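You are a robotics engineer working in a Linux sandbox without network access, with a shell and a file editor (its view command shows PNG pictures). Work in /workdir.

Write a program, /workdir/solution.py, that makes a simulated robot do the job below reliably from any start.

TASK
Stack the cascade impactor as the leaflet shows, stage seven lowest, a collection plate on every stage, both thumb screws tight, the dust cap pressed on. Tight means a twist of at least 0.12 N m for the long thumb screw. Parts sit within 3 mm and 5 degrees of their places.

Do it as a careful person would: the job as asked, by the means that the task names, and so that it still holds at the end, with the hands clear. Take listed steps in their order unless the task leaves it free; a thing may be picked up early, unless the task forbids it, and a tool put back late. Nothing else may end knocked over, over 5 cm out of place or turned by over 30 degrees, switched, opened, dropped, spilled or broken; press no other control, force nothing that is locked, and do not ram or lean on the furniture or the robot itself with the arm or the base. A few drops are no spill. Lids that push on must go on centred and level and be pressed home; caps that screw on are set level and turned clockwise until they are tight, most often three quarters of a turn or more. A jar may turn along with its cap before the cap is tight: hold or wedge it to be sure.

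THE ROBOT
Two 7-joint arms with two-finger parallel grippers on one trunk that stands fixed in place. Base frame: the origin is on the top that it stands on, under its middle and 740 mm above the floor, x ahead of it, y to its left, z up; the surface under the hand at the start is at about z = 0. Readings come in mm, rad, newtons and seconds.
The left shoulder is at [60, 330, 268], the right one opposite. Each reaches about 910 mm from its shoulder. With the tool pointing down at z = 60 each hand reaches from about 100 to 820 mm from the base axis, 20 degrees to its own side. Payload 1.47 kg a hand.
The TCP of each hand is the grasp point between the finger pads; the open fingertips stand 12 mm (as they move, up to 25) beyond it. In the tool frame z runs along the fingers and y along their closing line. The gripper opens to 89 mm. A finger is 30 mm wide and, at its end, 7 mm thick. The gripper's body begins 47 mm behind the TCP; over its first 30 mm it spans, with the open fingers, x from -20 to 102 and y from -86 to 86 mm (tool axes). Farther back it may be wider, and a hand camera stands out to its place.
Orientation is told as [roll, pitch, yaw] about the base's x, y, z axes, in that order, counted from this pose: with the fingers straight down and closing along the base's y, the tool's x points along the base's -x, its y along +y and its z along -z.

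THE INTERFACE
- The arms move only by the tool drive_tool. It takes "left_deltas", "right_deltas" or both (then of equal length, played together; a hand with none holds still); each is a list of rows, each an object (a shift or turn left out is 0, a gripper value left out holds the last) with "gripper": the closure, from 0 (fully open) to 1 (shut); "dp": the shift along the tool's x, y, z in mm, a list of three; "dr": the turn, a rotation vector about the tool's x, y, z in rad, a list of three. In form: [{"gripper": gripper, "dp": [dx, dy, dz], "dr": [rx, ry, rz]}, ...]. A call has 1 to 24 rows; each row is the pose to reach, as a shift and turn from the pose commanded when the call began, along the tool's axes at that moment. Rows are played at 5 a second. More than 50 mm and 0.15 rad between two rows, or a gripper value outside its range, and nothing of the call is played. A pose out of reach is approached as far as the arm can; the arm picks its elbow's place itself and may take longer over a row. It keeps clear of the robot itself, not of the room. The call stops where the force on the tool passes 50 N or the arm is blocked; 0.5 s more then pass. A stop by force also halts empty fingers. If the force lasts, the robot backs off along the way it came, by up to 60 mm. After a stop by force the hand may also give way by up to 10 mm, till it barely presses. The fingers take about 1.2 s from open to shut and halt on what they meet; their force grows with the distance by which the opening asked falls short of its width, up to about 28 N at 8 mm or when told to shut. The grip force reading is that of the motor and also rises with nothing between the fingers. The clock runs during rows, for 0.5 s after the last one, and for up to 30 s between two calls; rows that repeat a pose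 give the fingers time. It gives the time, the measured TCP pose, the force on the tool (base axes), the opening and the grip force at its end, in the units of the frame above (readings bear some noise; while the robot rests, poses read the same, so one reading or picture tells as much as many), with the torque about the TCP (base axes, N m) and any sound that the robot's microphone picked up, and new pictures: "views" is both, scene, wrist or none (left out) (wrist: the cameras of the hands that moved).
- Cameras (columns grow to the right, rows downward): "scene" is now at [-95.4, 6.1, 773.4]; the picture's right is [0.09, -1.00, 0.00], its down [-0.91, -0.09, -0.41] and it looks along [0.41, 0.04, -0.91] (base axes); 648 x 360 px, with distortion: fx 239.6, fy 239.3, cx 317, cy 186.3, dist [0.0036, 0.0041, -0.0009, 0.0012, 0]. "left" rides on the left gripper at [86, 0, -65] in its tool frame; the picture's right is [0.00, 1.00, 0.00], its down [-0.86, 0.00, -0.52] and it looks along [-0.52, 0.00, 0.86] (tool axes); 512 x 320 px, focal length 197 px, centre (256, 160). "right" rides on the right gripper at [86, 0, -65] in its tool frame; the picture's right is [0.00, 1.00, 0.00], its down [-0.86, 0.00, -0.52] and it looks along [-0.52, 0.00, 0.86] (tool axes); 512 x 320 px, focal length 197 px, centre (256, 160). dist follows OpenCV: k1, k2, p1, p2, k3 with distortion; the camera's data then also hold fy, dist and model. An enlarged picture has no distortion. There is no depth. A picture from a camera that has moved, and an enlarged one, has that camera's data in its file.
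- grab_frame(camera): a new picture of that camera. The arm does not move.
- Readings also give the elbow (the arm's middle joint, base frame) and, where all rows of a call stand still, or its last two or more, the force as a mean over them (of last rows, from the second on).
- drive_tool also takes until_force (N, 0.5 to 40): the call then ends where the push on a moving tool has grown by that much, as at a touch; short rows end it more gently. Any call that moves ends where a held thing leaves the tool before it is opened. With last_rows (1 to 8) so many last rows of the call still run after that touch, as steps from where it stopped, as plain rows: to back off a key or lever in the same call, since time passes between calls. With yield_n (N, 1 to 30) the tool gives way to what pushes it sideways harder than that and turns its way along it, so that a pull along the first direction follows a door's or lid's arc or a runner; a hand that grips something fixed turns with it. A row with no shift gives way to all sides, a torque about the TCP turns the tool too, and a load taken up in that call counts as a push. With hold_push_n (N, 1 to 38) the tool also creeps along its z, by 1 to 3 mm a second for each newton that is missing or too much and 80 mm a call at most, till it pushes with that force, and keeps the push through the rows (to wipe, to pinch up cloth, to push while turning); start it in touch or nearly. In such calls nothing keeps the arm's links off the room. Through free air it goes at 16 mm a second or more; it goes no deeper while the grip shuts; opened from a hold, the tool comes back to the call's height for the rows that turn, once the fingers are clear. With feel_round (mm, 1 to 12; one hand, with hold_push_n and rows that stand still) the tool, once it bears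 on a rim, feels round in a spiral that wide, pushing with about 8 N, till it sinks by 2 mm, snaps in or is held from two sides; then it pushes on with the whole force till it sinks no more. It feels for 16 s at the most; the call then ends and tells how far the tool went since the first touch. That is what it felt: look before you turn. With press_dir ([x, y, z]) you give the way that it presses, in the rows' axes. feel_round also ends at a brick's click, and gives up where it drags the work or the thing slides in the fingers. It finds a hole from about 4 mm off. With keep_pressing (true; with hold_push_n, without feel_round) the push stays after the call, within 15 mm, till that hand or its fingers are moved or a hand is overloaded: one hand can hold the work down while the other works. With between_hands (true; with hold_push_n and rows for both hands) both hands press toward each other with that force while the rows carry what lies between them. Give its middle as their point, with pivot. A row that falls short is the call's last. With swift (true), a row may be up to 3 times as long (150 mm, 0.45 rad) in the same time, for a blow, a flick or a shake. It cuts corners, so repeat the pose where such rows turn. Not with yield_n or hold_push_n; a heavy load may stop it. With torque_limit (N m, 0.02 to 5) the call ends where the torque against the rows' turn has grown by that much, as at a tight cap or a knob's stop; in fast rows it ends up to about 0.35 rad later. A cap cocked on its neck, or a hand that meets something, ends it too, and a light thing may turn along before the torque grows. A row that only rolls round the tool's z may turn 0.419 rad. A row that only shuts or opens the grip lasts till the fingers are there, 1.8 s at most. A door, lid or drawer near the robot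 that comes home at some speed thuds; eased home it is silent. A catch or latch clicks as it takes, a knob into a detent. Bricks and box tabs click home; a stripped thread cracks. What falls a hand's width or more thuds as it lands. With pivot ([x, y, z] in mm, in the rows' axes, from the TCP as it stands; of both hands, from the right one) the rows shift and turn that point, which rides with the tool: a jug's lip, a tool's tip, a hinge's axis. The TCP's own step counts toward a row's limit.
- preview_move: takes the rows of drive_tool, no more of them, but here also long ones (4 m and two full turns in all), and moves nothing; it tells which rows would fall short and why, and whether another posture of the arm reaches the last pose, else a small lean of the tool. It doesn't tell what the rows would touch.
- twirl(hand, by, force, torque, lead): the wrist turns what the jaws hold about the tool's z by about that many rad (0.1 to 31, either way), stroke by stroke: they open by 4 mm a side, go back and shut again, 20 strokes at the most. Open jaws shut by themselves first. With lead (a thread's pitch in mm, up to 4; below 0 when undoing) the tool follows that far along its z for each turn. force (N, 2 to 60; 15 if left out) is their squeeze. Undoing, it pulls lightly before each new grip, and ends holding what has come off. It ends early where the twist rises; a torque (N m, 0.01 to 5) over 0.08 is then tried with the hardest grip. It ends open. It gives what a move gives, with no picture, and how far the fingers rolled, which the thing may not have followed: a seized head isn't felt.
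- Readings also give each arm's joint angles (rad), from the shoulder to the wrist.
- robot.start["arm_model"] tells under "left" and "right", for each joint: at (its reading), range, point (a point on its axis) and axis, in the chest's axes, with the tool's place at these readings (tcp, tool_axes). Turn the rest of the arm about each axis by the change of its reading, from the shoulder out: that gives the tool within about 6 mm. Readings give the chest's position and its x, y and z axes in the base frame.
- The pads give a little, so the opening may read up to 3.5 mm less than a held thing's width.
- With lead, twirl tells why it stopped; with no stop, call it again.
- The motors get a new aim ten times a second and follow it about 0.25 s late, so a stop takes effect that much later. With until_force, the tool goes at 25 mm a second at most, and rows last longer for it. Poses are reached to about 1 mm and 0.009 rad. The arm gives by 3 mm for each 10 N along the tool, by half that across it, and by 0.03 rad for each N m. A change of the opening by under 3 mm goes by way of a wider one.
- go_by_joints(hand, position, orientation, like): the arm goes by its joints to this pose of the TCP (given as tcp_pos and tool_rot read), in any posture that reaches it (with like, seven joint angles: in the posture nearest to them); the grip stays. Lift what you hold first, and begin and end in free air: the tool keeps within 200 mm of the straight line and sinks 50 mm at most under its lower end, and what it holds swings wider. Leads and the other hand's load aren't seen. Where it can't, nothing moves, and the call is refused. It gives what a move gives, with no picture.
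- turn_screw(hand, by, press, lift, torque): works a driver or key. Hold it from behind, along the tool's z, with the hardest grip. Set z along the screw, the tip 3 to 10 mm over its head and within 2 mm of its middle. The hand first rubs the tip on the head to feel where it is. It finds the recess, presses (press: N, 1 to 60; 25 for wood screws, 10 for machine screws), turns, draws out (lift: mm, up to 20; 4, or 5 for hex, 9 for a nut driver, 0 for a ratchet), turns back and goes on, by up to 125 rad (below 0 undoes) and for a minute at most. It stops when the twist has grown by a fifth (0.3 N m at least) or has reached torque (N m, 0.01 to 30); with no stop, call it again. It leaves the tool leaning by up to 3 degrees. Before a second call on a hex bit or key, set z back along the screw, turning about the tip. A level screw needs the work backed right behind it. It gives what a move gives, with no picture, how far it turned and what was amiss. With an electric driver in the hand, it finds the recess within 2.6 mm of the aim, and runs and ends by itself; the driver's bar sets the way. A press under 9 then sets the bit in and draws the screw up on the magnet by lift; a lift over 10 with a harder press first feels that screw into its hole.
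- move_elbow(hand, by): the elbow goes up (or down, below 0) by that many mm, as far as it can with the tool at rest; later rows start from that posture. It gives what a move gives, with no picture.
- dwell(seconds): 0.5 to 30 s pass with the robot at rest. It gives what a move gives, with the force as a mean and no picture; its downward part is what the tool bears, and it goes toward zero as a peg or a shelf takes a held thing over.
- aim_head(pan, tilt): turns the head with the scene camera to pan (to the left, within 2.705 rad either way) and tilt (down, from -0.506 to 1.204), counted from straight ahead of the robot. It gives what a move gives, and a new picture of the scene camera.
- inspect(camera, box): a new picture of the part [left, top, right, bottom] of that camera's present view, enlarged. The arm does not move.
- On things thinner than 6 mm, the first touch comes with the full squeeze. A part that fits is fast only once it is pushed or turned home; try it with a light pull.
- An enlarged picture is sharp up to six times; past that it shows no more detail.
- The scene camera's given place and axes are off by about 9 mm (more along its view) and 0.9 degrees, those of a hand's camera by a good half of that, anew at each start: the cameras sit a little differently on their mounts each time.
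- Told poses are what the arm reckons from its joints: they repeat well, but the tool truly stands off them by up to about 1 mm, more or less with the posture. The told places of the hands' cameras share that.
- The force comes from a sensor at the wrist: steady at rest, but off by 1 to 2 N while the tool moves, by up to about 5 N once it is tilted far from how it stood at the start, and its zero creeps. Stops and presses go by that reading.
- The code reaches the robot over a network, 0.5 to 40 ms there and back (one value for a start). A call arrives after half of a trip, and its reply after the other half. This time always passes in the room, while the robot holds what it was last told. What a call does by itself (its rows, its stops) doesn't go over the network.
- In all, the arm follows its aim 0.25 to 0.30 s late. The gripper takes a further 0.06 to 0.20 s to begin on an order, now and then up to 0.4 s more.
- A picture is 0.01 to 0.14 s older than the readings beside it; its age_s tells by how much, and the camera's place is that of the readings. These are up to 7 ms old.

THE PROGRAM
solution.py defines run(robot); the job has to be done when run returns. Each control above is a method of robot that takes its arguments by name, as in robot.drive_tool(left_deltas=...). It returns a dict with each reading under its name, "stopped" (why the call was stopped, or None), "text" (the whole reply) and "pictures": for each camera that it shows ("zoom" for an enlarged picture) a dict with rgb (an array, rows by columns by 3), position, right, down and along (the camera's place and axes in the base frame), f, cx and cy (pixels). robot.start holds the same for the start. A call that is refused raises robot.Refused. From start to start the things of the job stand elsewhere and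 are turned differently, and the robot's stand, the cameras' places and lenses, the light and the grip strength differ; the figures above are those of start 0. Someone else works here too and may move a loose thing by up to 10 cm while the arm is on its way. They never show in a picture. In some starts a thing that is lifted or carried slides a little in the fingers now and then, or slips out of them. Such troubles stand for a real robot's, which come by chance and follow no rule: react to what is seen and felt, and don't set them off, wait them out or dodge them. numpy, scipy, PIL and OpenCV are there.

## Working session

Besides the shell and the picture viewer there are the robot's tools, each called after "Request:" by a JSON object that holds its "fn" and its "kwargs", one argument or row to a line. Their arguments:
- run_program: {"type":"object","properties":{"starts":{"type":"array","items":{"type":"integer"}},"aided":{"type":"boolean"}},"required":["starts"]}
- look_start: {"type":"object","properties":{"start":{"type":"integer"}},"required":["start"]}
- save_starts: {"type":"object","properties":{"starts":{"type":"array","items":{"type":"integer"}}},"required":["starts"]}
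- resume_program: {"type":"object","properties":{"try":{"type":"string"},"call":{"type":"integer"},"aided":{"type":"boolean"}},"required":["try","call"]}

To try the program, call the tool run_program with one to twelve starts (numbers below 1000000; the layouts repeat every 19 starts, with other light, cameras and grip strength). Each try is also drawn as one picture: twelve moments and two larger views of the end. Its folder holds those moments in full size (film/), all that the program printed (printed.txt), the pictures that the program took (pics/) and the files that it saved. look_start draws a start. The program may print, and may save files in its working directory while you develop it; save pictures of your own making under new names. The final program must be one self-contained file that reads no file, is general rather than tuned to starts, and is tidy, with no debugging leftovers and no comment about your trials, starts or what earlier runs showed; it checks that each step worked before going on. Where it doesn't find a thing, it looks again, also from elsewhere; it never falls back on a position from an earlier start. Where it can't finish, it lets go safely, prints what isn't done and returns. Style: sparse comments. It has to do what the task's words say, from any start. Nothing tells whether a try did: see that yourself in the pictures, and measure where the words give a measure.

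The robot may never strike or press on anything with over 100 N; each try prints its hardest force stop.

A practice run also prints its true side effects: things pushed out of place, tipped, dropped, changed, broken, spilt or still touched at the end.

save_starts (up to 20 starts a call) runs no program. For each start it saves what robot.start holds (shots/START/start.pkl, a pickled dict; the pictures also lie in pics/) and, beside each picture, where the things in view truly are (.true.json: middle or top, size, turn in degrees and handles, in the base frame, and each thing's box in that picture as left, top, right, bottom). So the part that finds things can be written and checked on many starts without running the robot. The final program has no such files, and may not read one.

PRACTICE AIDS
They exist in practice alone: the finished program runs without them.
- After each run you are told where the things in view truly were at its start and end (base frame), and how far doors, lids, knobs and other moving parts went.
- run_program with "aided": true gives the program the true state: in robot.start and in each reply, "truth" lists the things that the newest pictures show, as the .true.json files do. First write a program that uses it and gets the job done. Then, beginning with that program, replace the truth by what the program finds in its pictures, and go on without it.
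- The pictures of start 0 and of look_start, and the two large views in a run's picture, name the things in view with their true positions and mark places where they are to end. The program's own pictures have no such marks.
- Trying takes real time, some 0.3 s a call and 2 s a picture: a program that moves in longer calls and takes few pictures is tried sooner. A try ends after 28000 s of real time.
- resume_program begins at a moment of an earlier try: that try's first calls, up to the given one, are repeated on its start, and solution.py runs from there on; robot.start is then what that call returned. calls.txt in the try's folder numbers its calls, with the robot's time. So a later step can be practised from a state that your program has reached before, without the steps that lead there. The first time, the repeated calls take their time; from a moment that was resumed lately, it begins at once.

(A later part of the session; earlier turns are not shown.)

```bash
cd /workdir && cat src/d_arm.py src/e_bench.py
```

```text
# ---------------------------------------------------------------- driving an arm

class Arm:
    def __init__(self, robot, hand, readings):
        self.robot, self.hand, self.readings = robot, hand, readings
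        self.aim = self.pose
        self.opening = FULL_OPENING
        self.mount = np.zeros(6)
        self.calibrated = False
        self.camera_offsets = []
        self.lens = View.of(readings['pictures'][hand])
        self.load = None

    @property
    def pose(self):
        axes = Rotation.from_euler('xyz', self.read('tool_rot')).as_matrix() @ DOWN
        return self.read('tcp_pos'), axes

    @property
    def joints(self):
        return self.read('joint angles')

    def read(self, name):
        return np.array(self.readings[f'{self.hand}_{name}'], float)

    def call(self, control, **arguments):
        try:
            reply = getattr(self.robot, control)(**arguments)
        except self.robot.Refused as refusal:
            raise Blocked(f'{control} refused: {refusal}')
        self.readings.update(reply)
        if self.load and control != 'dwell' and 'left the tool' in str(reply.get('stopped')):
            self.aim = self.pose
            raise Dropped(f'the {self.load.thing.name} has slipped out')
        return reply

    def spheres(self):
        if self.load is None:
            return hand_spheres(self.opening)
        return np.vstack([hand_spheres(self.load.thing.kind.width), self.load.spheres()])

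    def jump(self, q):
        """A straight joint move; tells whether the arm kept to it."""
        for stop in pieces(self.hand, self.joints, q):
            tcp, axes = tool_pose(self.hand, stop)
            reply = self.call('go_by_joints', hand=self.hand, position=tcp.tolist(), like=stop.tolist(),
                              orientation=Rotation.from_matrix(axes @ DOWN).as_euler('xyz').tolist())
            self.aim = tcp, axes
            if reply['stopped'] or norm(self.pose[0] - tcp) > 8:
                self.aim = self.pose
                raise Trouble(f"the {self.hand} arm was stopped: {reply['stopped']}")
            if np.abs(self.joints - stop).max() > 0.45:
                DEBUG('DEVIATED', self.hand, stop, self.joints)
                return False
        return True

    def rows(self, tcp, axes, step):
        origin, frame = self.aim
        shift, twist = (tcp - origin) @ frame, rotvec(frame.T @ axes)
        count = int(max(norm(shift) / step, norm(twist) / 0.14)) + 1
        return [{'dp': (shift * k / count).tolist(), 'dr': (twist * k / count).tolist()} for k in range(1, count + 1)]

    def can_play(self, rows):
        return 'fall short' not in self.call('preview_move', **{f'{self.hand}_deltas': rows})['text']

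    def reaches(self, tcp, axes):
        return self.can_play(self.rows(tcp, axes, 40)[-24:])

    def drive(self, rows, **options):
        origin, frame = self.aim
        reply = self.call('drive_tool', **{f'{self.hand}_deltas': rows}, **options)
        shift, twist = frame @ rows[-1].get('dp', np.zeros(3)), np.array(rows[-1].get('dr', np.zeros(3)))
        self.aim = origin + shift, frame @ spin(twist)
        if {'hold_push_n', 'yield_n'} & set(options) or 'out of reach' in reply['text']:
            self.aim = self.pose
        elif reply['stopped']:
            share = (self.pose[0] - origin) @ shift / max(shift @ shift, 1e-6)
            self.aim = origin + shift * share, frame @ spin(twist * share)
        return reply

    def move(self, tcp, axes=None, step=30, **options):
        """A straight move of the tool; tells whether it got there."""
        axes = self.aim[1] if axes is None else axes
        while True:
            rows = self.rows(tcp, axes, step)
            reply = self.drive(rows[:24], **options)
            if reply['stopped'] or 'out of reach' in reply['text']:
                return False
            if len(rows) <= 24:
                return True

    def shift(self, by, **options):
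        return self.move(self.aim[0] + by, **options)

    def grip(self, opening):
        if opening != self.opening:
            self.opening = opening
            self.drive([{'gripper': float(np.clip(1 - opening / FULL_OPENING, 0, 1))}] * 2)
        return float(self.read('grip_width'))

    def holds(self):
        return self.read('grip_width') > self.load.thing.kind.width / 2

    def roll_rows(self, goal):
        """Rows that bring the last joint to an angle, counted clockwise."""
        angle = goal - joint_signs(self.hand)[6] * self.joints[6]
        return [{'dr': [0, 0, turned]} for turned in np.linspace(0, angle, int(abs(angle) / 0.41) + 2)[1:]]

    def roll(self, goal, opening, **options):
        """Sets the fingers and turns about the tool's axis; tells whether the turn was completed."""
        rows = self.roll_rows(goal)
        if opening != self.opening:
            self.opening = opening
            rows.insert(0, {'gripper': 1 - opening / FULL_OPENING})
        tcp = self.aim[0]
        if self.drive(rows, **options)['stopped']:
            self.aim = tcp, self.pose[1]
            return False
        return True

    def twirl(self, angle, torque):
        """Turns a knob on; tells whether the twist rose to the torque."""
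        reply = self.call('twirl', hand=self.hand, by=angle, lead=THREAD_PITCH, torque=torque)
        self.aim, self.opening = self.pose, float(self.read('grip_width'))
        return 'torque asked' in str(reply['stopped'])

    def settle(self, point, goal, tolerance=0.3, level=False):
        """Corrects the aim until a point of the tool frame stands over the goal, or at it."""
        for attempt in range(10):
            tcp, axes = self.pose
            error = (goal - tcp - axes @ point) * [1, 1, level]
            if norm(error) < tolerance + 0.03 * attempt or norm(error) > 5:
                break
            self.shift(0.7 * error)

    def height_over(self, goal):
        tcp, axes = self.pose
        return (tcp + axes @ self.load.at - goal)[2]

    def mounted(self, view, mount=None):
        mount = self.mount if mount is None else mount
        return View(view.position + view.axes @ mount[:3], view.axes @ spin(mount[3:]), view.f, view.centre, view.rgb)

    def camera(self, tcp, axes):
        """The view that the hand's camera would have from a pose."""
        lens = self.lens
        return self.mounted(View(tcp + axes @ CAMERA_PLACE, axes @ CAMERA_AXES, lens.f, lens.centre, lens.rgb))

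    def picture(self, box=None):
        if box is None:
            told = View.of(self.call('grab_frame', camera=self.hand)['pictures'][self.hand])
        else:
            told = View.of(self.call('inspect', camera=self.hand, box=box)['pictures']['zoom'])
        axes = told.axes @ CAMERA_AXES.T
        self.camera_offsets.append(told.position - axes @ CAMERA_PLACE - self.pose[0])
        told.position = told.position - np.median(self.camera_offsets, 0)
        view = self.mounted(told)
        view.told, view.tool = told, (told.position - axes @ CAMERA_PLACE, axes)
        return view

    def close_up(self, points, margin=10.0):
        camera = self.camera(*self.pose)
        uv = camera.pixels(np.reshape(points, (-1, 1, 3)) + margin * grid([-1, 1], [-1, 1], [0])).reshape(-1, 2)
        size = camera.size * np.clip((np.ptp(uv, axis=0) / camera.size).max(), 1 / 6, 1)
        corner = np.clip((uv.min(0) + uv.max(0) - size) / 2, 0, camera.size - size)
        view = self.picture(np.r_[corner, corner + size].round().astype(int).tolist())
        view.close = True
        return view


class Load:
    """A part in the fingers, by its foot and axes in the tool frame."""

    def __init__(self, thing, tool, at, axes):
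        self.thing, self.at, self.axes = thing, (at - tool[0]) @ tool[1], tool[1].T @ axes

    @property
    def lean(self):
        return np.arcsin(self.axes[0, 2])

    def spheres(self):
        body = self.thing.kind.spheres()
        return np.c_[self.at + body[:, :3] @ self.axes.T, body[:, 3]]

    def tool_pose(self, at, yaw):
        """Where the tool has to be for the part to stand level at a place."""
        axes = turn(2, yaw) @ self.axes.T
        return at - axes @ self.at, axes


# ---------------------------------------------------------------- the bench: what stands where, and ways through it

HEAD_TILT = 1.2
HOVER = 115.0
PARTS = (['base', 'filter', 'cone', 'yoke', 'cap', 'screw', 'screw'] + ['plate'] * len(STAGE_ORDER)
         + [f'{colour} stage' for colour in STAGE_ORDER])


def hand_fits(tool, low, high, axes, blocks, margin=1.0):
    hand = np.linspace(low, high, 9)[:, None] + tool[:, :3] @ axes.T
    return (block_distance(hand, blocks) - tool[:, 3]).min() > margin


def way_up(thing, axes):
    """How a hand comes and goes, for each mm of height: along its fingers where a part lies free on the table."""
    return axes[:, 2] / axes[2, 2] if thing and thing.at[2] < 1 else UP


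def crowding(gap):
    return np.where(gap > 1, 10 / (np.clip(gap, 1, 30) + 2), np.inf)


class Way:
    """How an arm works at a tool pose: its postures from there up, and where the other arm parks."""

    def __init__(self, arm, cost, tcp, axes, tool, postures):
        self.arm, self.cost, self.tcp, self.axes, self.tool, self.postures = arm, cost, tcp, axes, tool, postures
        self.park = None


class Bench:
    def __init__(self, robot):
        self.readings = dict(robot.start)
        self.arms = [Arm(robot, hand, self.readings) for hand in SIDE]
        self.call = self.arms[0].call
        self.things, self.fixtures, self.screw_stand, self.stack = [], [], [], []
        self.cells = self.unseen = None
        self.failed_ways = []
        self.on_table = [np.zeros(3)]

    def other(self, arm):
        return self.arms[arm is self.arms[0]]

    def named(self, name):
        return [thing for thing in self.things if thing.name == name]

    def blocks(self, without=None):
        loose = [b for thing in self.things + self.stack if thing is not without for b in thing.blocks()]
        return MAST_FOOT + ARM_FEET + self.fixtures + self.screw_stand + loose

    def body(self, arm):
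        centres, radii = arm_spheres(arm.hand, arm.joints, arm.spheres())
        radii[COLUMN - 1] = SHOULDER_RADIUS
        return np.c_[centres[0], radii]

    def space(self, arm, without=None):
        return Space(arm.hand, arm.spheres(), self.blocks(without), np.vstack([self.body(self.other(arm)), MAST]))

    def go(self, arm, q):
        if np.abs(q - arm.joints).max() < 0.12 and norm(tool_pose(arm.hand, q)[0] - arm.pose[0]) < 4:
            return
        for _ in range(3):
            if all(arm.jump(step) for step in self.space(arm).route(arm.joints, q)):
                return
        raise Blocked(f'the {arm.hand} arm does not take the posture')

    def parks(self, arm):
        """Folded postures that are clear of the room, the nearest first."""
        q = PARKED + np.arange(-2.8, 2.81, 0.2)[:, None] * np.eye(7)[0]
        q = q[Space(arm.hand, arm.spheres(), self.blocks(), MAST).clearance(q) > 20]
        return q[np.argsort(np.abs(q[:, 0] - arm.joints[0]))]

    def make_room(self, way):
        """Chooses the other arm's posture for a way."""
        centres, radii = arm_spheres(way.arm.hand, way.postures, way.tool)
        centres, radii = centres.reshape(-1, 3), np.tile(radii, len(centres))
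        other = self.other(way.arm)
        parks = self.parks(other)
        bodies, sizes = arm_spheres(other.hand, parks, other.spheres())
        by_the_mast = parks[:, 0] > 1.5
        room = np.minimum(sphere_gap(bodies[:, COLUMN:], sizes[COLUMN:], centres, radii), 140 - 85 * by_the_mast)
        way.park = parks[np.argmax(room > 0.9 * room.max() - 3)]
        way.cost += crowding(leeway(room.max())) - crowding(np.inf)

    def plan(self, arms, poses, tool, lift=HOVER, without=None, raised=0.0):
        """The best way to one of the poses (tcp, axes, cost), straight down from above, or None."""
        blocks, ways = self.blocks(without), []
        heights = np.linspace(raised, lift, 4)
        for arm in arms:
            fixed = np.vstack([self.body(self.other(arm))[:COLUMN], MAST])
            space = Space(arm.hand, tool, blocks, fixed)
            for tcp, axes, cost in poses:
                stops = tcp + np.outer(heights, way_up(without, axes))
                if not hand_fits(tool, stops[0], stops[-1], axes, blocks):
                    continue
                q = postures(arm.hand, stops[-1], axes)
                q = q[ordinary(q)]
                q = q[np.argsort(awkwardness(q))[::2]]
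                track = q[:, None]
                for stop in stops[-2::-1] if lift else []:
                    if len(track):
                        q, reached = follow(arm.hand, track[:, 0], stop, axes)
                        track = np.concatenate([q[:, None], track], 1)[reached]
                if len(track):
                    gaps = space.clearance(track.reshape(-1, 7)).reshape(len(track), -1).min(1)
                    costs = cost + (awkwardness(track[:, 0]) + awkwardness(track[:, -1])) / 2
                    for failed in self.failed_ways:
                        if failed.arm is arm and norm(failed.tcp - tcp) < 30:
                            costs += 2 * np.exp(-norm(track[:, -1] - failed.postures[-1]) ** 2)
                            costs += 0.2 + 0.3 * (failed.axes[:, 2] @ axes[:, 2] > 0.99)
                    costs += crowding(gaps)
                    ways += [Way(arm, costs[k], tcp, axes, tool, track[k]) for k in np.argsort(costs)[:7:3]
                             if costs[k] < np.inf]
        best = None
        for way in sorted(ways, key=lambda w: w.cost)[:40]:
            if best and way.cost > best.cost - 0.05:
                break
            self.make_room(way)
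            if way.cost < (best.cost if best else np.inf):
                best = way
        return best

    def approach(self, way):
        """Brings the arm to the top of a way; tells whether it is there and can go down."""
        arm = way.arm
        for by_way_of_park in (False, True):
            with suppress(Blocked):
                if by_way_of_park:
                    self.withdraw(arm)
                self.go(self.other(arm), way.park)
                self.go(arm, way.postures[-1])
                if len(way.postures) == 1 or arm.reaches(way.tcp, way.axes):
                    return True
                break
        DEBUG('FAILED WAY', arm.hand, way.tcp, way.postures[-1], way.cost)
        self.failed_ways.append(way)
        return False

    def withdraw(self, arm):
        """Parks an arm where it is out of the other's way."""
        parks = self.parks(arm)
        parks = parks[np.argsort(np.sin(parks[:, 0]) > 0.5, kind='stable')]
        for park in parks[self.space(arm).clearance(parks) > 10][:7:2]:
            with suppress(Blocked):
                return self.go(arm, park)
        raise Blocked(f'the {arm.hand} arm cannot withdraw')

    # looking

    def in_sight(self, view, points, spheres):
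        rays, centres = points - view.position, spheres[:, :3] - view.position
        along = np.maximum(unit(rays) @ centres.T, 0)
        outside = norm(centres) > spheres[:, 3] + 20
        hidden = ((norm(centres) ** 2 - along ** 2 < spheres[:, 3] ** 2) & (along < norm(rays)[:, None]) & outside)
        heights = np.maximum(np.array([0, 30, 55, 100, 160, 230])[:, None], points[:, 2])
        steps = points + rays * ((heights - points[:, 2]) / np.minimum(rays[:, 2], -1))[..., None]
        walls = self.fixtures + MAST_FOOT
        return view.frames(points) & ~hidden.any(1) & (block_distance(steps, walls).min(0) > -5)

    def covered(self, view, cells, spheres, zoom=1):
        """The places at which a view would show a part whole and large enough."""
        good = legible(view, cells, zoom)
        for corner in 24 * grid([-1, 1], [-1, 1], [0.3]):
            good[good] = self.in_sight(view, cells[good] + corner, spheres)
        return good

    def screens(self):
        """Spheres that hide what lies behind them."""
        stack = [np.r_[thing.at + 9 * UP, 30] for thing in self.stack if thing.kind in (STAGE, CONE, YOKE)]
        knobs = [np.r_[thing.at + 135 * UP, 17] for thing in self.things + self.stack if thing.kind is SCREW]
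        return np.vstack([self.body(arm) for arm in self.arms] + [MAST] + stack + knobs)

    def scan(self, view, rough):
        """Brings the map up to date with what a view shows."""
        spheres = self.screens()
        self.unseen[self.covered(view, self.cells, spheres)] *= 0.03
        self.things = [thing for thing in self.things if rough or thing.kind in (BASE, SCREW)
                       or not self.covered(view, thing.at[None], spheres)[0] or not bare(view, thing.at, 30)]
        for found in detect(view, lambda points: self.in_sight(view, points, spheres), 25 if rough else 5)[::-1]:
            found.rough = rough
            self.note(found)

    def note(self, found):
        if self.stack and (found.kind is BASE or overlap(found, self.named('base')[0])):
            return
        if found.kind is FILTER and self.stack:
            found.kind = PLATE
        if found.kind is not FILTER and self.lacking(found.name) < 1:
            return
        rivals = [thing for thing in self.things if (thing.kind is SCREW) == (found.kind is SCREW) and (
            overlap(thing, found) or found.resembles(thing) and apart(thing.at, found.at) < 36)]
        if not all(found.outranks(thing) for thing in rivals):
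            return
        if found.kind in (PLATE, FILTER):
            found.filter_votes += 0.9 * sum(thing.filter_votes for thing in rivals)
            found.kind = FILTER if found.filter_votes > 0 and not self.stack else PLATE
        found.relayed = any(thing.relayed for thing in rivals)
        self.things = [thing for thing in self.things if thing not in rivals] + [found]
        if found.kind not in (PLATE, FILTER):
            near = [thing for thing in self.named(found.name) if apart(thing.at, found.at) < 190 or thing.kind is BASE]
            for moved in near[::-1][self.lacking(found.name):]:
                self.things.remove(moved)
        screws = [thing.at * [1, 1, 0] for thing in self.named('screw')]
        if len(screws) == 2 and abs(apart(*screws) - 70) < 15:
            self.screw_stand = [block(np.mean(screws, 0), STAND_FLOOR, 3, (60, 35), bearing(screws[1] - screws[0]))]
            self.screw_stand += [block(at, STAND_HEIGHT, 12) for at in screws]

    def lacking(self, name):
        """How many parts of this name should still be on the table."""
        used = self.stack + [arm.load.thing for arm in self.arms if arm.load]
        return PARTS.count(name) - sum(thing.name == name for thing in used)

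    def mosaic(self, whole, zoom, take):
        """One large view, pieced together from enlarged pictures."""
        view = View(whole.position, whole.axes, whole.f * zoom, (whole.centre + 0.5) * zoom - 0.5,
                    cv2.resize(whole.rgb, None, fx=zoom, fy=zoom, interpolation=cv2.INTER_CUBIC))
        size = whole.size / zoom * 1.06
        for corner in grid(*np.linspace(0, whole.size - size, zoom).T):
            tile = take(np.r_[corner, corner + size].astype(int).tolist())
            scale = view.f / tile.f
            warp = np.c_[np.eye(2) * scale, view.centre - (tile.centre - 3) * scale]
            sharp = cv2.warpAffine(tile.rgb[3:-3, 3:-3], warp, tuple(view.size.tolist()), borderValue=[np.nan] * 3)
            inside = ~np.isnan(sharp)
            view.rgb[inside] = sharp[inside] * view.rgb[inside].mean() / sharp[inside].mean()
        return view

    def overview(self, pan):
        """What the head sees, at the camera's own size and enlarged."""
        view = View.of(self.call('aim_head', pan=pan, tilt=HEAD_TILT)['pictures']['scene'])
        sharp = self.mosaic(view, 3, lambda box: View.of(
            self.call('inspect', camera='scene', box=box)['pictures']['zoom']))
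        view.rgb = cv2.resize(sharp.rgb, tuple(view.size.tolist()), interpolation=cv2.INTER_AREA)
        return view, sharp

    def survey(self):
        for arm in self.arms:
            azimuth = bearing(arm.pose[0] - shoulder(arm.hand)) * joint_signs(arm.hand)[0]
            arm.jump(DRAWN_IN + [azimuth, 0, 0, 0, 0, 0, arm.joints[6]])
            arm.jump(PARKED + azimuth * np.eye(7)[0])
        for pan in (0.0, 0.5, -0.5):
            view, sharp = self.overview(pan)
            leaflet = find_leaflet(view)
            if leaflet:
                break
        else:
            raise Trouble('the leaflet and the wall behind it are not in sight')
        wall, facing = find_wall(view, *leaflet)
        self.fixtures = leaflet_blocks(*leaflet) + [block(wall + 500 * heading(facing), 2000, 0, (500, 2000), facing)]
        cells = grid(np.arange(-330, 880, 30.0), np.arange(-930, 931, 30.0), [0.0])
        in_reach = np.min([apart(cells, shoulder(hand)) for hand in SIDE], 0) < 800
        on_table = ((wall - cells) @ heading(facing) < TABLE_DEPTH) & (block_distance(cells, self.blocks()) > 10)
        self.cells = cells[in_reach & on_table]
        self.unseen = np.ones(len(self.cells))
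        self.scan(sharp, True)
        for _ in range(8):
            if all(len(self.named(name)) >= PARTS.count(name) for name in PARTS):
                break
            self.look_elsewhere()
        self.on_table += [thing.at for thing in self.things] + [leaflet[0]]

    def look_elsewhere(self):
        """Looks with a hand's camera from where it shows the most of what is least known."""
        places = np.array([thing.at for thing in self.things] + [np.zeros(3)])
        weights = self.unseen * (np.exp(-apart(self.cells[:, None], places).min(1) / 90) + 0.01)
        likely = np.argsort(-weights)[:160]
        outlooks = []
        for arm in self.arms:
            fixed = np.vstack([self.body(a)[:COLUMN] for a in self.arms] + [MAST])
            tool = arm.spheres()
            for azimuth, radius, twist in grid(np.arange(-2.8, 2.9, 0.4), [240, 370, 500], [-1.5, 0, 1.5]):
                tcp = shoulder(arm.hand) * [1, 1, 0] + radius * heading(azimuth) + 330 * UP
                axes = down(azimuth + np.pi + twist)
                spheres = np.vstack([fixed, np.c_[tcp + tool[:, :3] @ axes.T, tool[:, 3]]])
                shown = likely[self.covered(arm.camera(tcp, axes), self.cells[likely], spheres, 2)]
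                outlooks.append((weights[shown].sum(), arm, tcp, axes, shown))
        for _, arm, tcp, axes, shown in sorted(outlooks, key=lambda outlook: -outlook[0]):
            way = self.plan([arm], [(tcp, axes, 0)], arm.spheres(), 0)
            if way and way.cost < 1.2 and self.approach(way):
                self.unseen[shown] *= 0.5
                return self.scan(self.mosaic(arm.picture(), 2, arm.picture), not arm.calibrated)
```

```bash
cd /workdir && cat src/f_handling.py
```

```text
# ---------------------------------------------------------------- taking parts up and setting them down

YAWS = np.arange(24) * np.pi / 12
LEANS = ([0.0], [-0.2, 0.25], [-0.4, 0.5, 0.75])
FINGER_GAP = 11.0
RELAY_COST = 0.8


def grasp_pose(kind, at, axes):
    """The TCP for a grasp; leaning fingers take the part near their lower corner."""
    dip = axes[2, 0]
    contact = np.array([-np.clip(40 * dip, -8, 8), 0, fingertip(kind.width)])
    return at + (kind.bite + 5 * abs(dip)) * UP - axes @ contact


def lean_cost(lean):
    return abs(lean) + 0.4 * (abs(lean) > 0.1) + 0.15 * (lean > 0.1)


def grasp_poses(thing, lean):
    yaws = thing.yaw + np.array([0, np.pi]) if thing.kind is YOKE else YAWS
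    return [(grasp_pose(thing.kind, thing.at, axes), axes, lean_cost(lean)) for axes in down(yaws, lean)]


def fingers_for(kind):
    return hand_spheres(kind.width + FINGER_GAP, kind.width)


def ideal_load(kind, lean):
    at, axes = np.zeros(3), down(0, lean)
    return Load(Thing(kind, at), (grasp_pose(kind, at, axes), axes), at, np.eye(3))


def yaw_of(axes):
    return bearing(axes[:, 1]) - np.pi / 2


class Handling(Bench):
    def calibrate(self, arm):
        """Finds how the camera sits on the hand by looking at one part from several sides."""
        marks = [thing for thing in self.things if thing.kind not in (BASE, YOKE)]
        for mark in sorted(marks, key=lambda t: abs(apart(t.at, shoulder(arm.hand)) - 380) - 300 * (t.kind is STAGE)):
            outward = bearing(mark.at - shoulder(arm.hand)) + np.pi
            tcp = mark.at + (mark.kind.height + 130) * UP
            ways = [self.plan([arm], [(tcp, down(outward + twist), 0)], arm.spheres(), 90) for twist in (-1.7, 0, 1.7)]
            if all(way and way.cost < 1 for way in ways):
                break
        else:
            raise Blocked(f'nothing to calibrate the {arm.hand} camera on')
        top = mark.kind.height * UP
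        sightings = []
        for way in ways:
            for q in way.postures[[-1, 0]] if self.approach(way) else []:
                self.go(arm, q)
                view = arm.close_up(mark.at + mark.kind.outline[:, 0], 28 + mark.kind.border)
                seen = examine(view, mark.kind, mark.at, 30, 30)
                if seen:
                    at = view.fit(seen.kind.outline, seen.at, np.eye(3), 2, 6)[0]
                    sightings.append((view.told, (at + top - view.position) @ view.axes))
                    mark.at[:2] = np.mean([told.position + told.axes @ point for told, point in sightings], 0)[:2]

        def misfit(x):
            rows = [x[:3] / [6, 6, 12], x[3:6] / 0.012, [(x[8] - mark.at[2] - top[2]) / 0.5]]
            for told, point in sightings:
                view = arm.mounted(told, x[:6])
                expected = (x[6:] - view.position) @ view.axes
                rows += [(expected[:2] / expected[2] * point[2] - point[:2]) / 0.12, [expected[2] - point[2]]]
            return np.concatenate(rows)

        fit = least_squares(misfit, np.r_[arm.mount, mark.at + top], loss='soft_l1', x_scale='jac')
        DEBUG('calib', arm.hand, mark.name, len(sightings), fit.x[:3], fit.x[3:6] * 1000, fit.x[6:], fit.fun[7:])
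        if len(sightings) < 5 or np.any(np.sort(np.abs(fit.fun[7:]))[-2:] > [6, 12]):
            self.doubt(mark.at)
            self.failed_ways += ways
            raise Trouble(f'the {arm.hand} camera could not be calibrated')
        arm.mount, arm.calibrated = fit.x[:6], True

    def reach(self, planner, opening):
        """Brings an empty hand to the top of a way that the planner gives, and gives that way."""
        for way in filter(None, (planner() for _ in range(5))):
            if not way.arm.calibrated:
                self.calibrate(way.arm)
            elif way.arm.grip(opening) and self.approach(way):
                return way
        raise Blocked('no hand gets there')

    def doubt(self, at):
        self.unseen = np.maximum(self.unseen, 20 * np.exp(-(apart(self.cells, at) / 110) ** 2))

    def find(self, name):
        for look in range(8):
            if self.named(name):
                return self.named(name)
            if look == 2:
                for arm in self.arms:
                    with suppress(Blocked):
                        self.withdraw(arm)
                self.unseen = np.maximum(self.unseen, 1)
                self.scan(self.overview(0.0)[1], True)
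            else:
                self.look_elsewhere()
        raise Trouble(f'the {name} is nowhere to be seen')

    def plan_grasp(self, thing, arms, lean=0.0):
        lift = 80 if thing.kind is SCREW else HOVER
        return self.plan(arms, grasp_poses(thing, lean), fingers_for(thing.kind), lift, thing)

    def plan_release(self, arms, load, at, yaws, lift=HOVER):
        poses = [(*load.tool_pose(at, yaw), lean_cost(load.lean)) for yaw in yaws]
        return self.plan(arms, poses, fingers_for(load.thing.kind), lift, raised=8)

    def placers(self, kind, goal, yaws, lift):
        """The (arm, lean) grasps with which a part can be put in its place, the best first, with their extra cost."""
        costs = {}
        for leans in LEANS:
            for arm, lean in product(self.arms, leans):
                way = self.plan_release([arm], ideal_load(kind, lean), goal, yaws, lift)
                if way and not (kind is SCREW and lean > 0.3):
                    costs[arm, lean] = way.cost
            if kind is not SCREW and min(costs.values(), default=9) < 1.4:
                break
        if not costs:
            raise Blocked(f'no hand gets at the place of the {kind.name}')
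        return {grasp: costs[grasp] - min(costs.values()) for grasp in sorted(costs, key=costs.get)}

    def choose(self, things, placers):
        """The part to take and the way to it, by a grasp that can also place it where possible."""
        best, choice = np.inf, None
        for leans, thing in product(LEANS, things):
            relay = np.inf if thing.kind is SCREW else RELAY_COST + 2 * thing.relayed
            for arm, lean in product(self.arms, leans):
                onward = min(placers.get((arm, lean), np.inf), relay)
                way = onward + lean_cost(lean) + 0.3 < best and self.plan_grasp(thing, [arm], lean)
                if way and way.cost + onward < best:
                    best, choice = way.cost + onward, (thing, way)
            if best < 1.4 + lean_cost(leans[0]) - any(lean for _, lean in list(placers)[:1]):
                break
        if not choice:
            raise Blocked(f'no hand gets at the {things[0].name}')
        return choice

    def pick(self, name, placers):
        """Takes a part up, and gives the arm that holds it."""
        for _ in range(9):
            base = self.find('base')[0]
            things = sorted(self.find(name), key=lambda t: (not t.relayed, apart(t.at, base.at)))
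            thing, way = self.choose(things, placers)
            arm, kind, planned = way.arm, thing.kind, thing.at.copy()
            if not arm.calibrated:
                self.calibrate(arm)
                continue
            arm.grip(max(kind.width + FINGER_GAP, 50))
            if not self.approach(way):
                continue
            self.scan(arm.picture(), False)
            thing = min(self.named(name) or [thing], key=lambda t: apart(t.at, planned))
            if apart(thing.at, planned) > 25:
                continue
            slack = 22 if thing.rough else 8
            view = arm.close_up(thing.at + kind.outline[:, 0] @ turn(2, thing.yaw).T, slack + kind.border)
            seen = examine(view, kind, thing.at, slack, 4, thing.yaw)
            DEBUG('seen', name, arm.hand, planned, seen and (seen.name, seen.at, round(seen.score, 2)), 'cost %.2f' % way.cost, way.postures[0])
            if not seen or not seen.resembles(thing):
                self.things = [t for t in self.things if t is not thing]
                self.doubt(planned)
                continue
            top = seen.at + kind.height * UP
            seen.at = view.on_plane(view.pixels(top), planned[2] + kind.height) - kind.height * UP
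            self.note(seen)
            if thing in self.things:
                self.things[self.things.index(thing)] = seen
            if seen.name == name:
                if self.take(arm, seen, way.axes):
                    return arm
                self.failed_ways.append(way)
        raise Trouble(f'the {name} could not be taken up')

    def grasp(self, arm, thing, axes):
        """Shuts the fingers on a part that stands below the hand; goes back up if that does not work."""
        kind = thing.kind
        tcp, rise = grasp_pose(kind, thing.at, axes), way_up(thing, axes)
        above = tcp + (arm.aim[0] - tcp)[2] * rise
        if not hand_fits(fingers_for(kind), tcp, above, axes, self.blocks(thing), -1):
            return False
        if not (arm.reaches(tcp, axes) and arm.move(above, axes)):
            return False
        arm.grip(kind.width + FINGER_GAP)
        there = arm.move(tcp + 45 * rise, step=20) and arm.move(tcp, step=5, until_force=5)
        if there:
            arm.settle(np.zeros(3), tcp, 0.8, level=True)
        width = arm.grip(0) if there else 0
        DEBUG('grip', there, width, arm.read('finger_force'), arm.read('force'), arm.pose[0] - tcp)
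        if -4.5 < width - kind.width < 1.5:
            return True
        arm.grip(kind.width + FINGER_GAP)
        arm.move(above)
        return False

    def take(self, arm, thing, axes):
        """Grasps a part and lifts it; tells whether that worked."""
        if thing.kind is YOKE:
            axes = turn(2, wrap(thing.yaw - yaw_of(axes), np.pi)) @ axes
        height = arm.aim[0][2]
        if not self.grasp(arm, thing, axes):
            return False
        self.things = [other for other in self.things if other is not thing]
        arm.load = Load(thing, arm.pose, thing.at, turn(2, yaw_of(axes)))
        arm.load.at[1], arm.load.axes = 0, axes.T @ turn(2, yaw_of(axes))
        arm.shift((height - arm.aim[0][2]) * way_up(thing, axes), step=12)
        return True

    def check_load(self, arm):
        """Measures how the part sits in the fingers."""
        load, kind = arm.load, arm.load.thing.kind
        if not arm.holds():
            raise Dropped(f'the {load.thing.name} has slipped out')
        tcp, axes = arm.pose
        view = arm.close_up(tcp + (load.at + kind.outline[:, 0] @ load.axes.T) @ axes.T, kind.border + 3)
        tcp, axes = view.tool
        at, turned, score = view.fit(kind.outline, tcp + axes @ load.at, axes @ load.axes, (14, 1.5), 8)
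        tipped = view.fit(kind.outline, at, turned, (3, 0.5), 4, (0, 0.3, 0))
        DEBUG('load', load.at, (at - tcp) @ axes, round(score, 2), (tipped[0] - tcp) @ axes, rotvec(turned.T @ tipped[1])[1].round(3), round(tipped[2], 2))
        if kind is not SCREW and tipped[2] > 1.15 * score and norm(rotvec(turned.T @ tipped[1])) > 0.03:
            at, turned, score = tipped
        if score < 0.15:
            raise Trouble(f'the {load.thing.name} sits badly in the fingers')
        arm.load = Load(load.thing, view.tool, at, turned)
        if kind is SCREW:
            self.check_tip(arm, arm.close_up(at, 30), 22)

    def check_tip(self, arm, view, slack):
        """Measures how the held screw slants."""
        tcp, axes = view.tool
        at, turned = tcp + axes @ arm.load.at, axes @ arm.load.axes
        tip, _, score = view.fit(SCREW_TIP, at, turned, slack, pivot=np.zeros(3))
        DEBUG('tip', (tip - tcp) @ axes, score)
        if score < 0.2:
            raise Trouble('the screw sits badly in the fingers')
        knob = at + SCREW.height * turned[:, 2]
        up = unit(knob - tip)
        arm.load = Load(arm.load.thing, view.tool, knob - SCREW.height * up, spin(np.cross(turned[:, 2], up)) @ turned)

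    def lower(self, arm, goal, yaw, entry, force=5.0):
        """Lowers the load until it touches, and tells how far above the goal that is."""
        tcp, axes = arm.load.tool_pose(goal, yaw)
        if not (arm.move(np.r_[tcp[:2], arm.aim[0][2]], axes) and arm.move(tcp + (entry + 22) * UP, step=15)):
            raise Trouble(f'the way down with the {arm.load.thing.name} was cut short')
        if arm.move(tcp + entry * UP, step=4, until_force=force):
            arm.settle(arm.load.at, goal)
            arm.shift(-(entry + 4) * UP, step=0.8, until_force=force)
        return arm.height_over(goal)

    def let_go(self, arm, rise=HOVER):
        thing, arm.load = arm.load.thing, None
        arm.grip(thing.kind.width + FINGER_GAP)
        arm.shift(rise * UP, step=15)
        return thing

    def room(self, kind, spots, yaws):
        """The gap round a part that is set down at each of these spots with each of these turns."""
        along = np.unique(np.linspace(-0.55, 0.55, 5) * (kind.length - kind.width))
        points = spots[..., None, None, :] + heading(yaws)[:, None] * along[:, None] - 20 * UP
        return block_distance(points, self.blocks()).min(-1) - kind.width / 2

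    def free_spots(self, kind, arms):
        hull = cv2.convexHull(np.array(self.on_table)[:, :2].astype(np.float32))
        cells = grid(np.arange(100, 650, 12.0), np.arange(-650, 651, 12.0), [0.0])
        cells = cells[[cv2.pointPolygonTest(hull, tuple(cell[:2]), False) > 0 for cell in cells]]
        cells = cells[apart(cells, self.named('base')[0].at) > 120]
        room = self.room(kind, cells, YAWS[:12 if kind is YOKE else 1]).max(1)
        from_tall = block_distance(cells + 70 * UP, [b for b in self.blocks() if b[-1] > 70])
        strain = sum(np.maximum(np.abs(apart(cells, shoulder(arm.hand)) - 400) - 120, 0) for arm in arms)
        merit = np.minimum(room, 35) + np.minimum(from_tall, 140) / 2 - strain / 4 - apart(cells, arms[0].pose[0]) / 50
        return distinct(cells[room > 10][np.argsort(-merit[room > 10])], 40, 10)

    def plan_put_down(self, arm, spot):
        kind = arm.load.thing.kind
        yaws = YAWS + wrap(arm.load.thing.yaw, YAWS[1])
        if kind is not SCREW:
            yaws = yaws[self.room(kind, spot, yaws) > 8]
        return self.plan_release([arm], arm.load, spot, yaws)

    def good_spots(self, arm, placers):
        """Spots for the load, first those from which one of these grasps takes it on easily."""
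        thing, grasps, spare = arm.load.thing, list(placers.items())[:3], []
        for spot in self.free_spots(thing.kind, [arm] + [taker for (taker, _), _ in grasps[:1]]):
            way = self.plan_put_down(arm, spot)
            if way:
                there = Thing(thing.kind, spot, yaw_of(way.axes))
                onward = [(self.plan_grasp(there, [taker], lean), extra - lean_cost(lean))
                          for (taker, lean), extra in grasps]
                cost = min((grasp.cost + extra if grasp else np.inf for grasp, extra in onward), default=0)
                cost += way.cost - lean_cost(arm.load.lean)
                if cost < 1.5:
                    yield spot
                else:
                    spare.append((cost, spot))
        yield from (spot for _, spot in sorted(spare, key=lambda entry: entry[0])[:4])
        yield thing.at * [1, 1, 0]

    def set_aside(self, arm, placers):
        thing = arm.load.thing
        for spot in [thing.at] * 3 if thing.kind is SCREW else self.good_spots(arm, placers):
            way = self.plan_put_down(arm, spot)
            if not way or not self.approach(way):
                continue
            self.scan(arm.picture(), False)
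            if thing.kind is not SCREW and self.room(thing.kind, spot, np.array([yaw_of(way.axes)])) < 4:
                continue
            self.check_load(arm)
            gap = self.lower(arm, spot, yaw_of(way.axes), STAND_HEIGHT if thing.kind is SCREW else 4)
            DEBUG('aside', spot, gap, way.cost)
            if gap > 4:
                arm.shift((HOVER - gap) * UP)
                continue
            self.let_go(arm)
            thing.at, thing.yaw, thing.relayed = spot.copy(), yaw_of(way.axes), True
            self.things.append(thing)
            return
        raise Blocked(f'no free spot for the {thing.name}')
```

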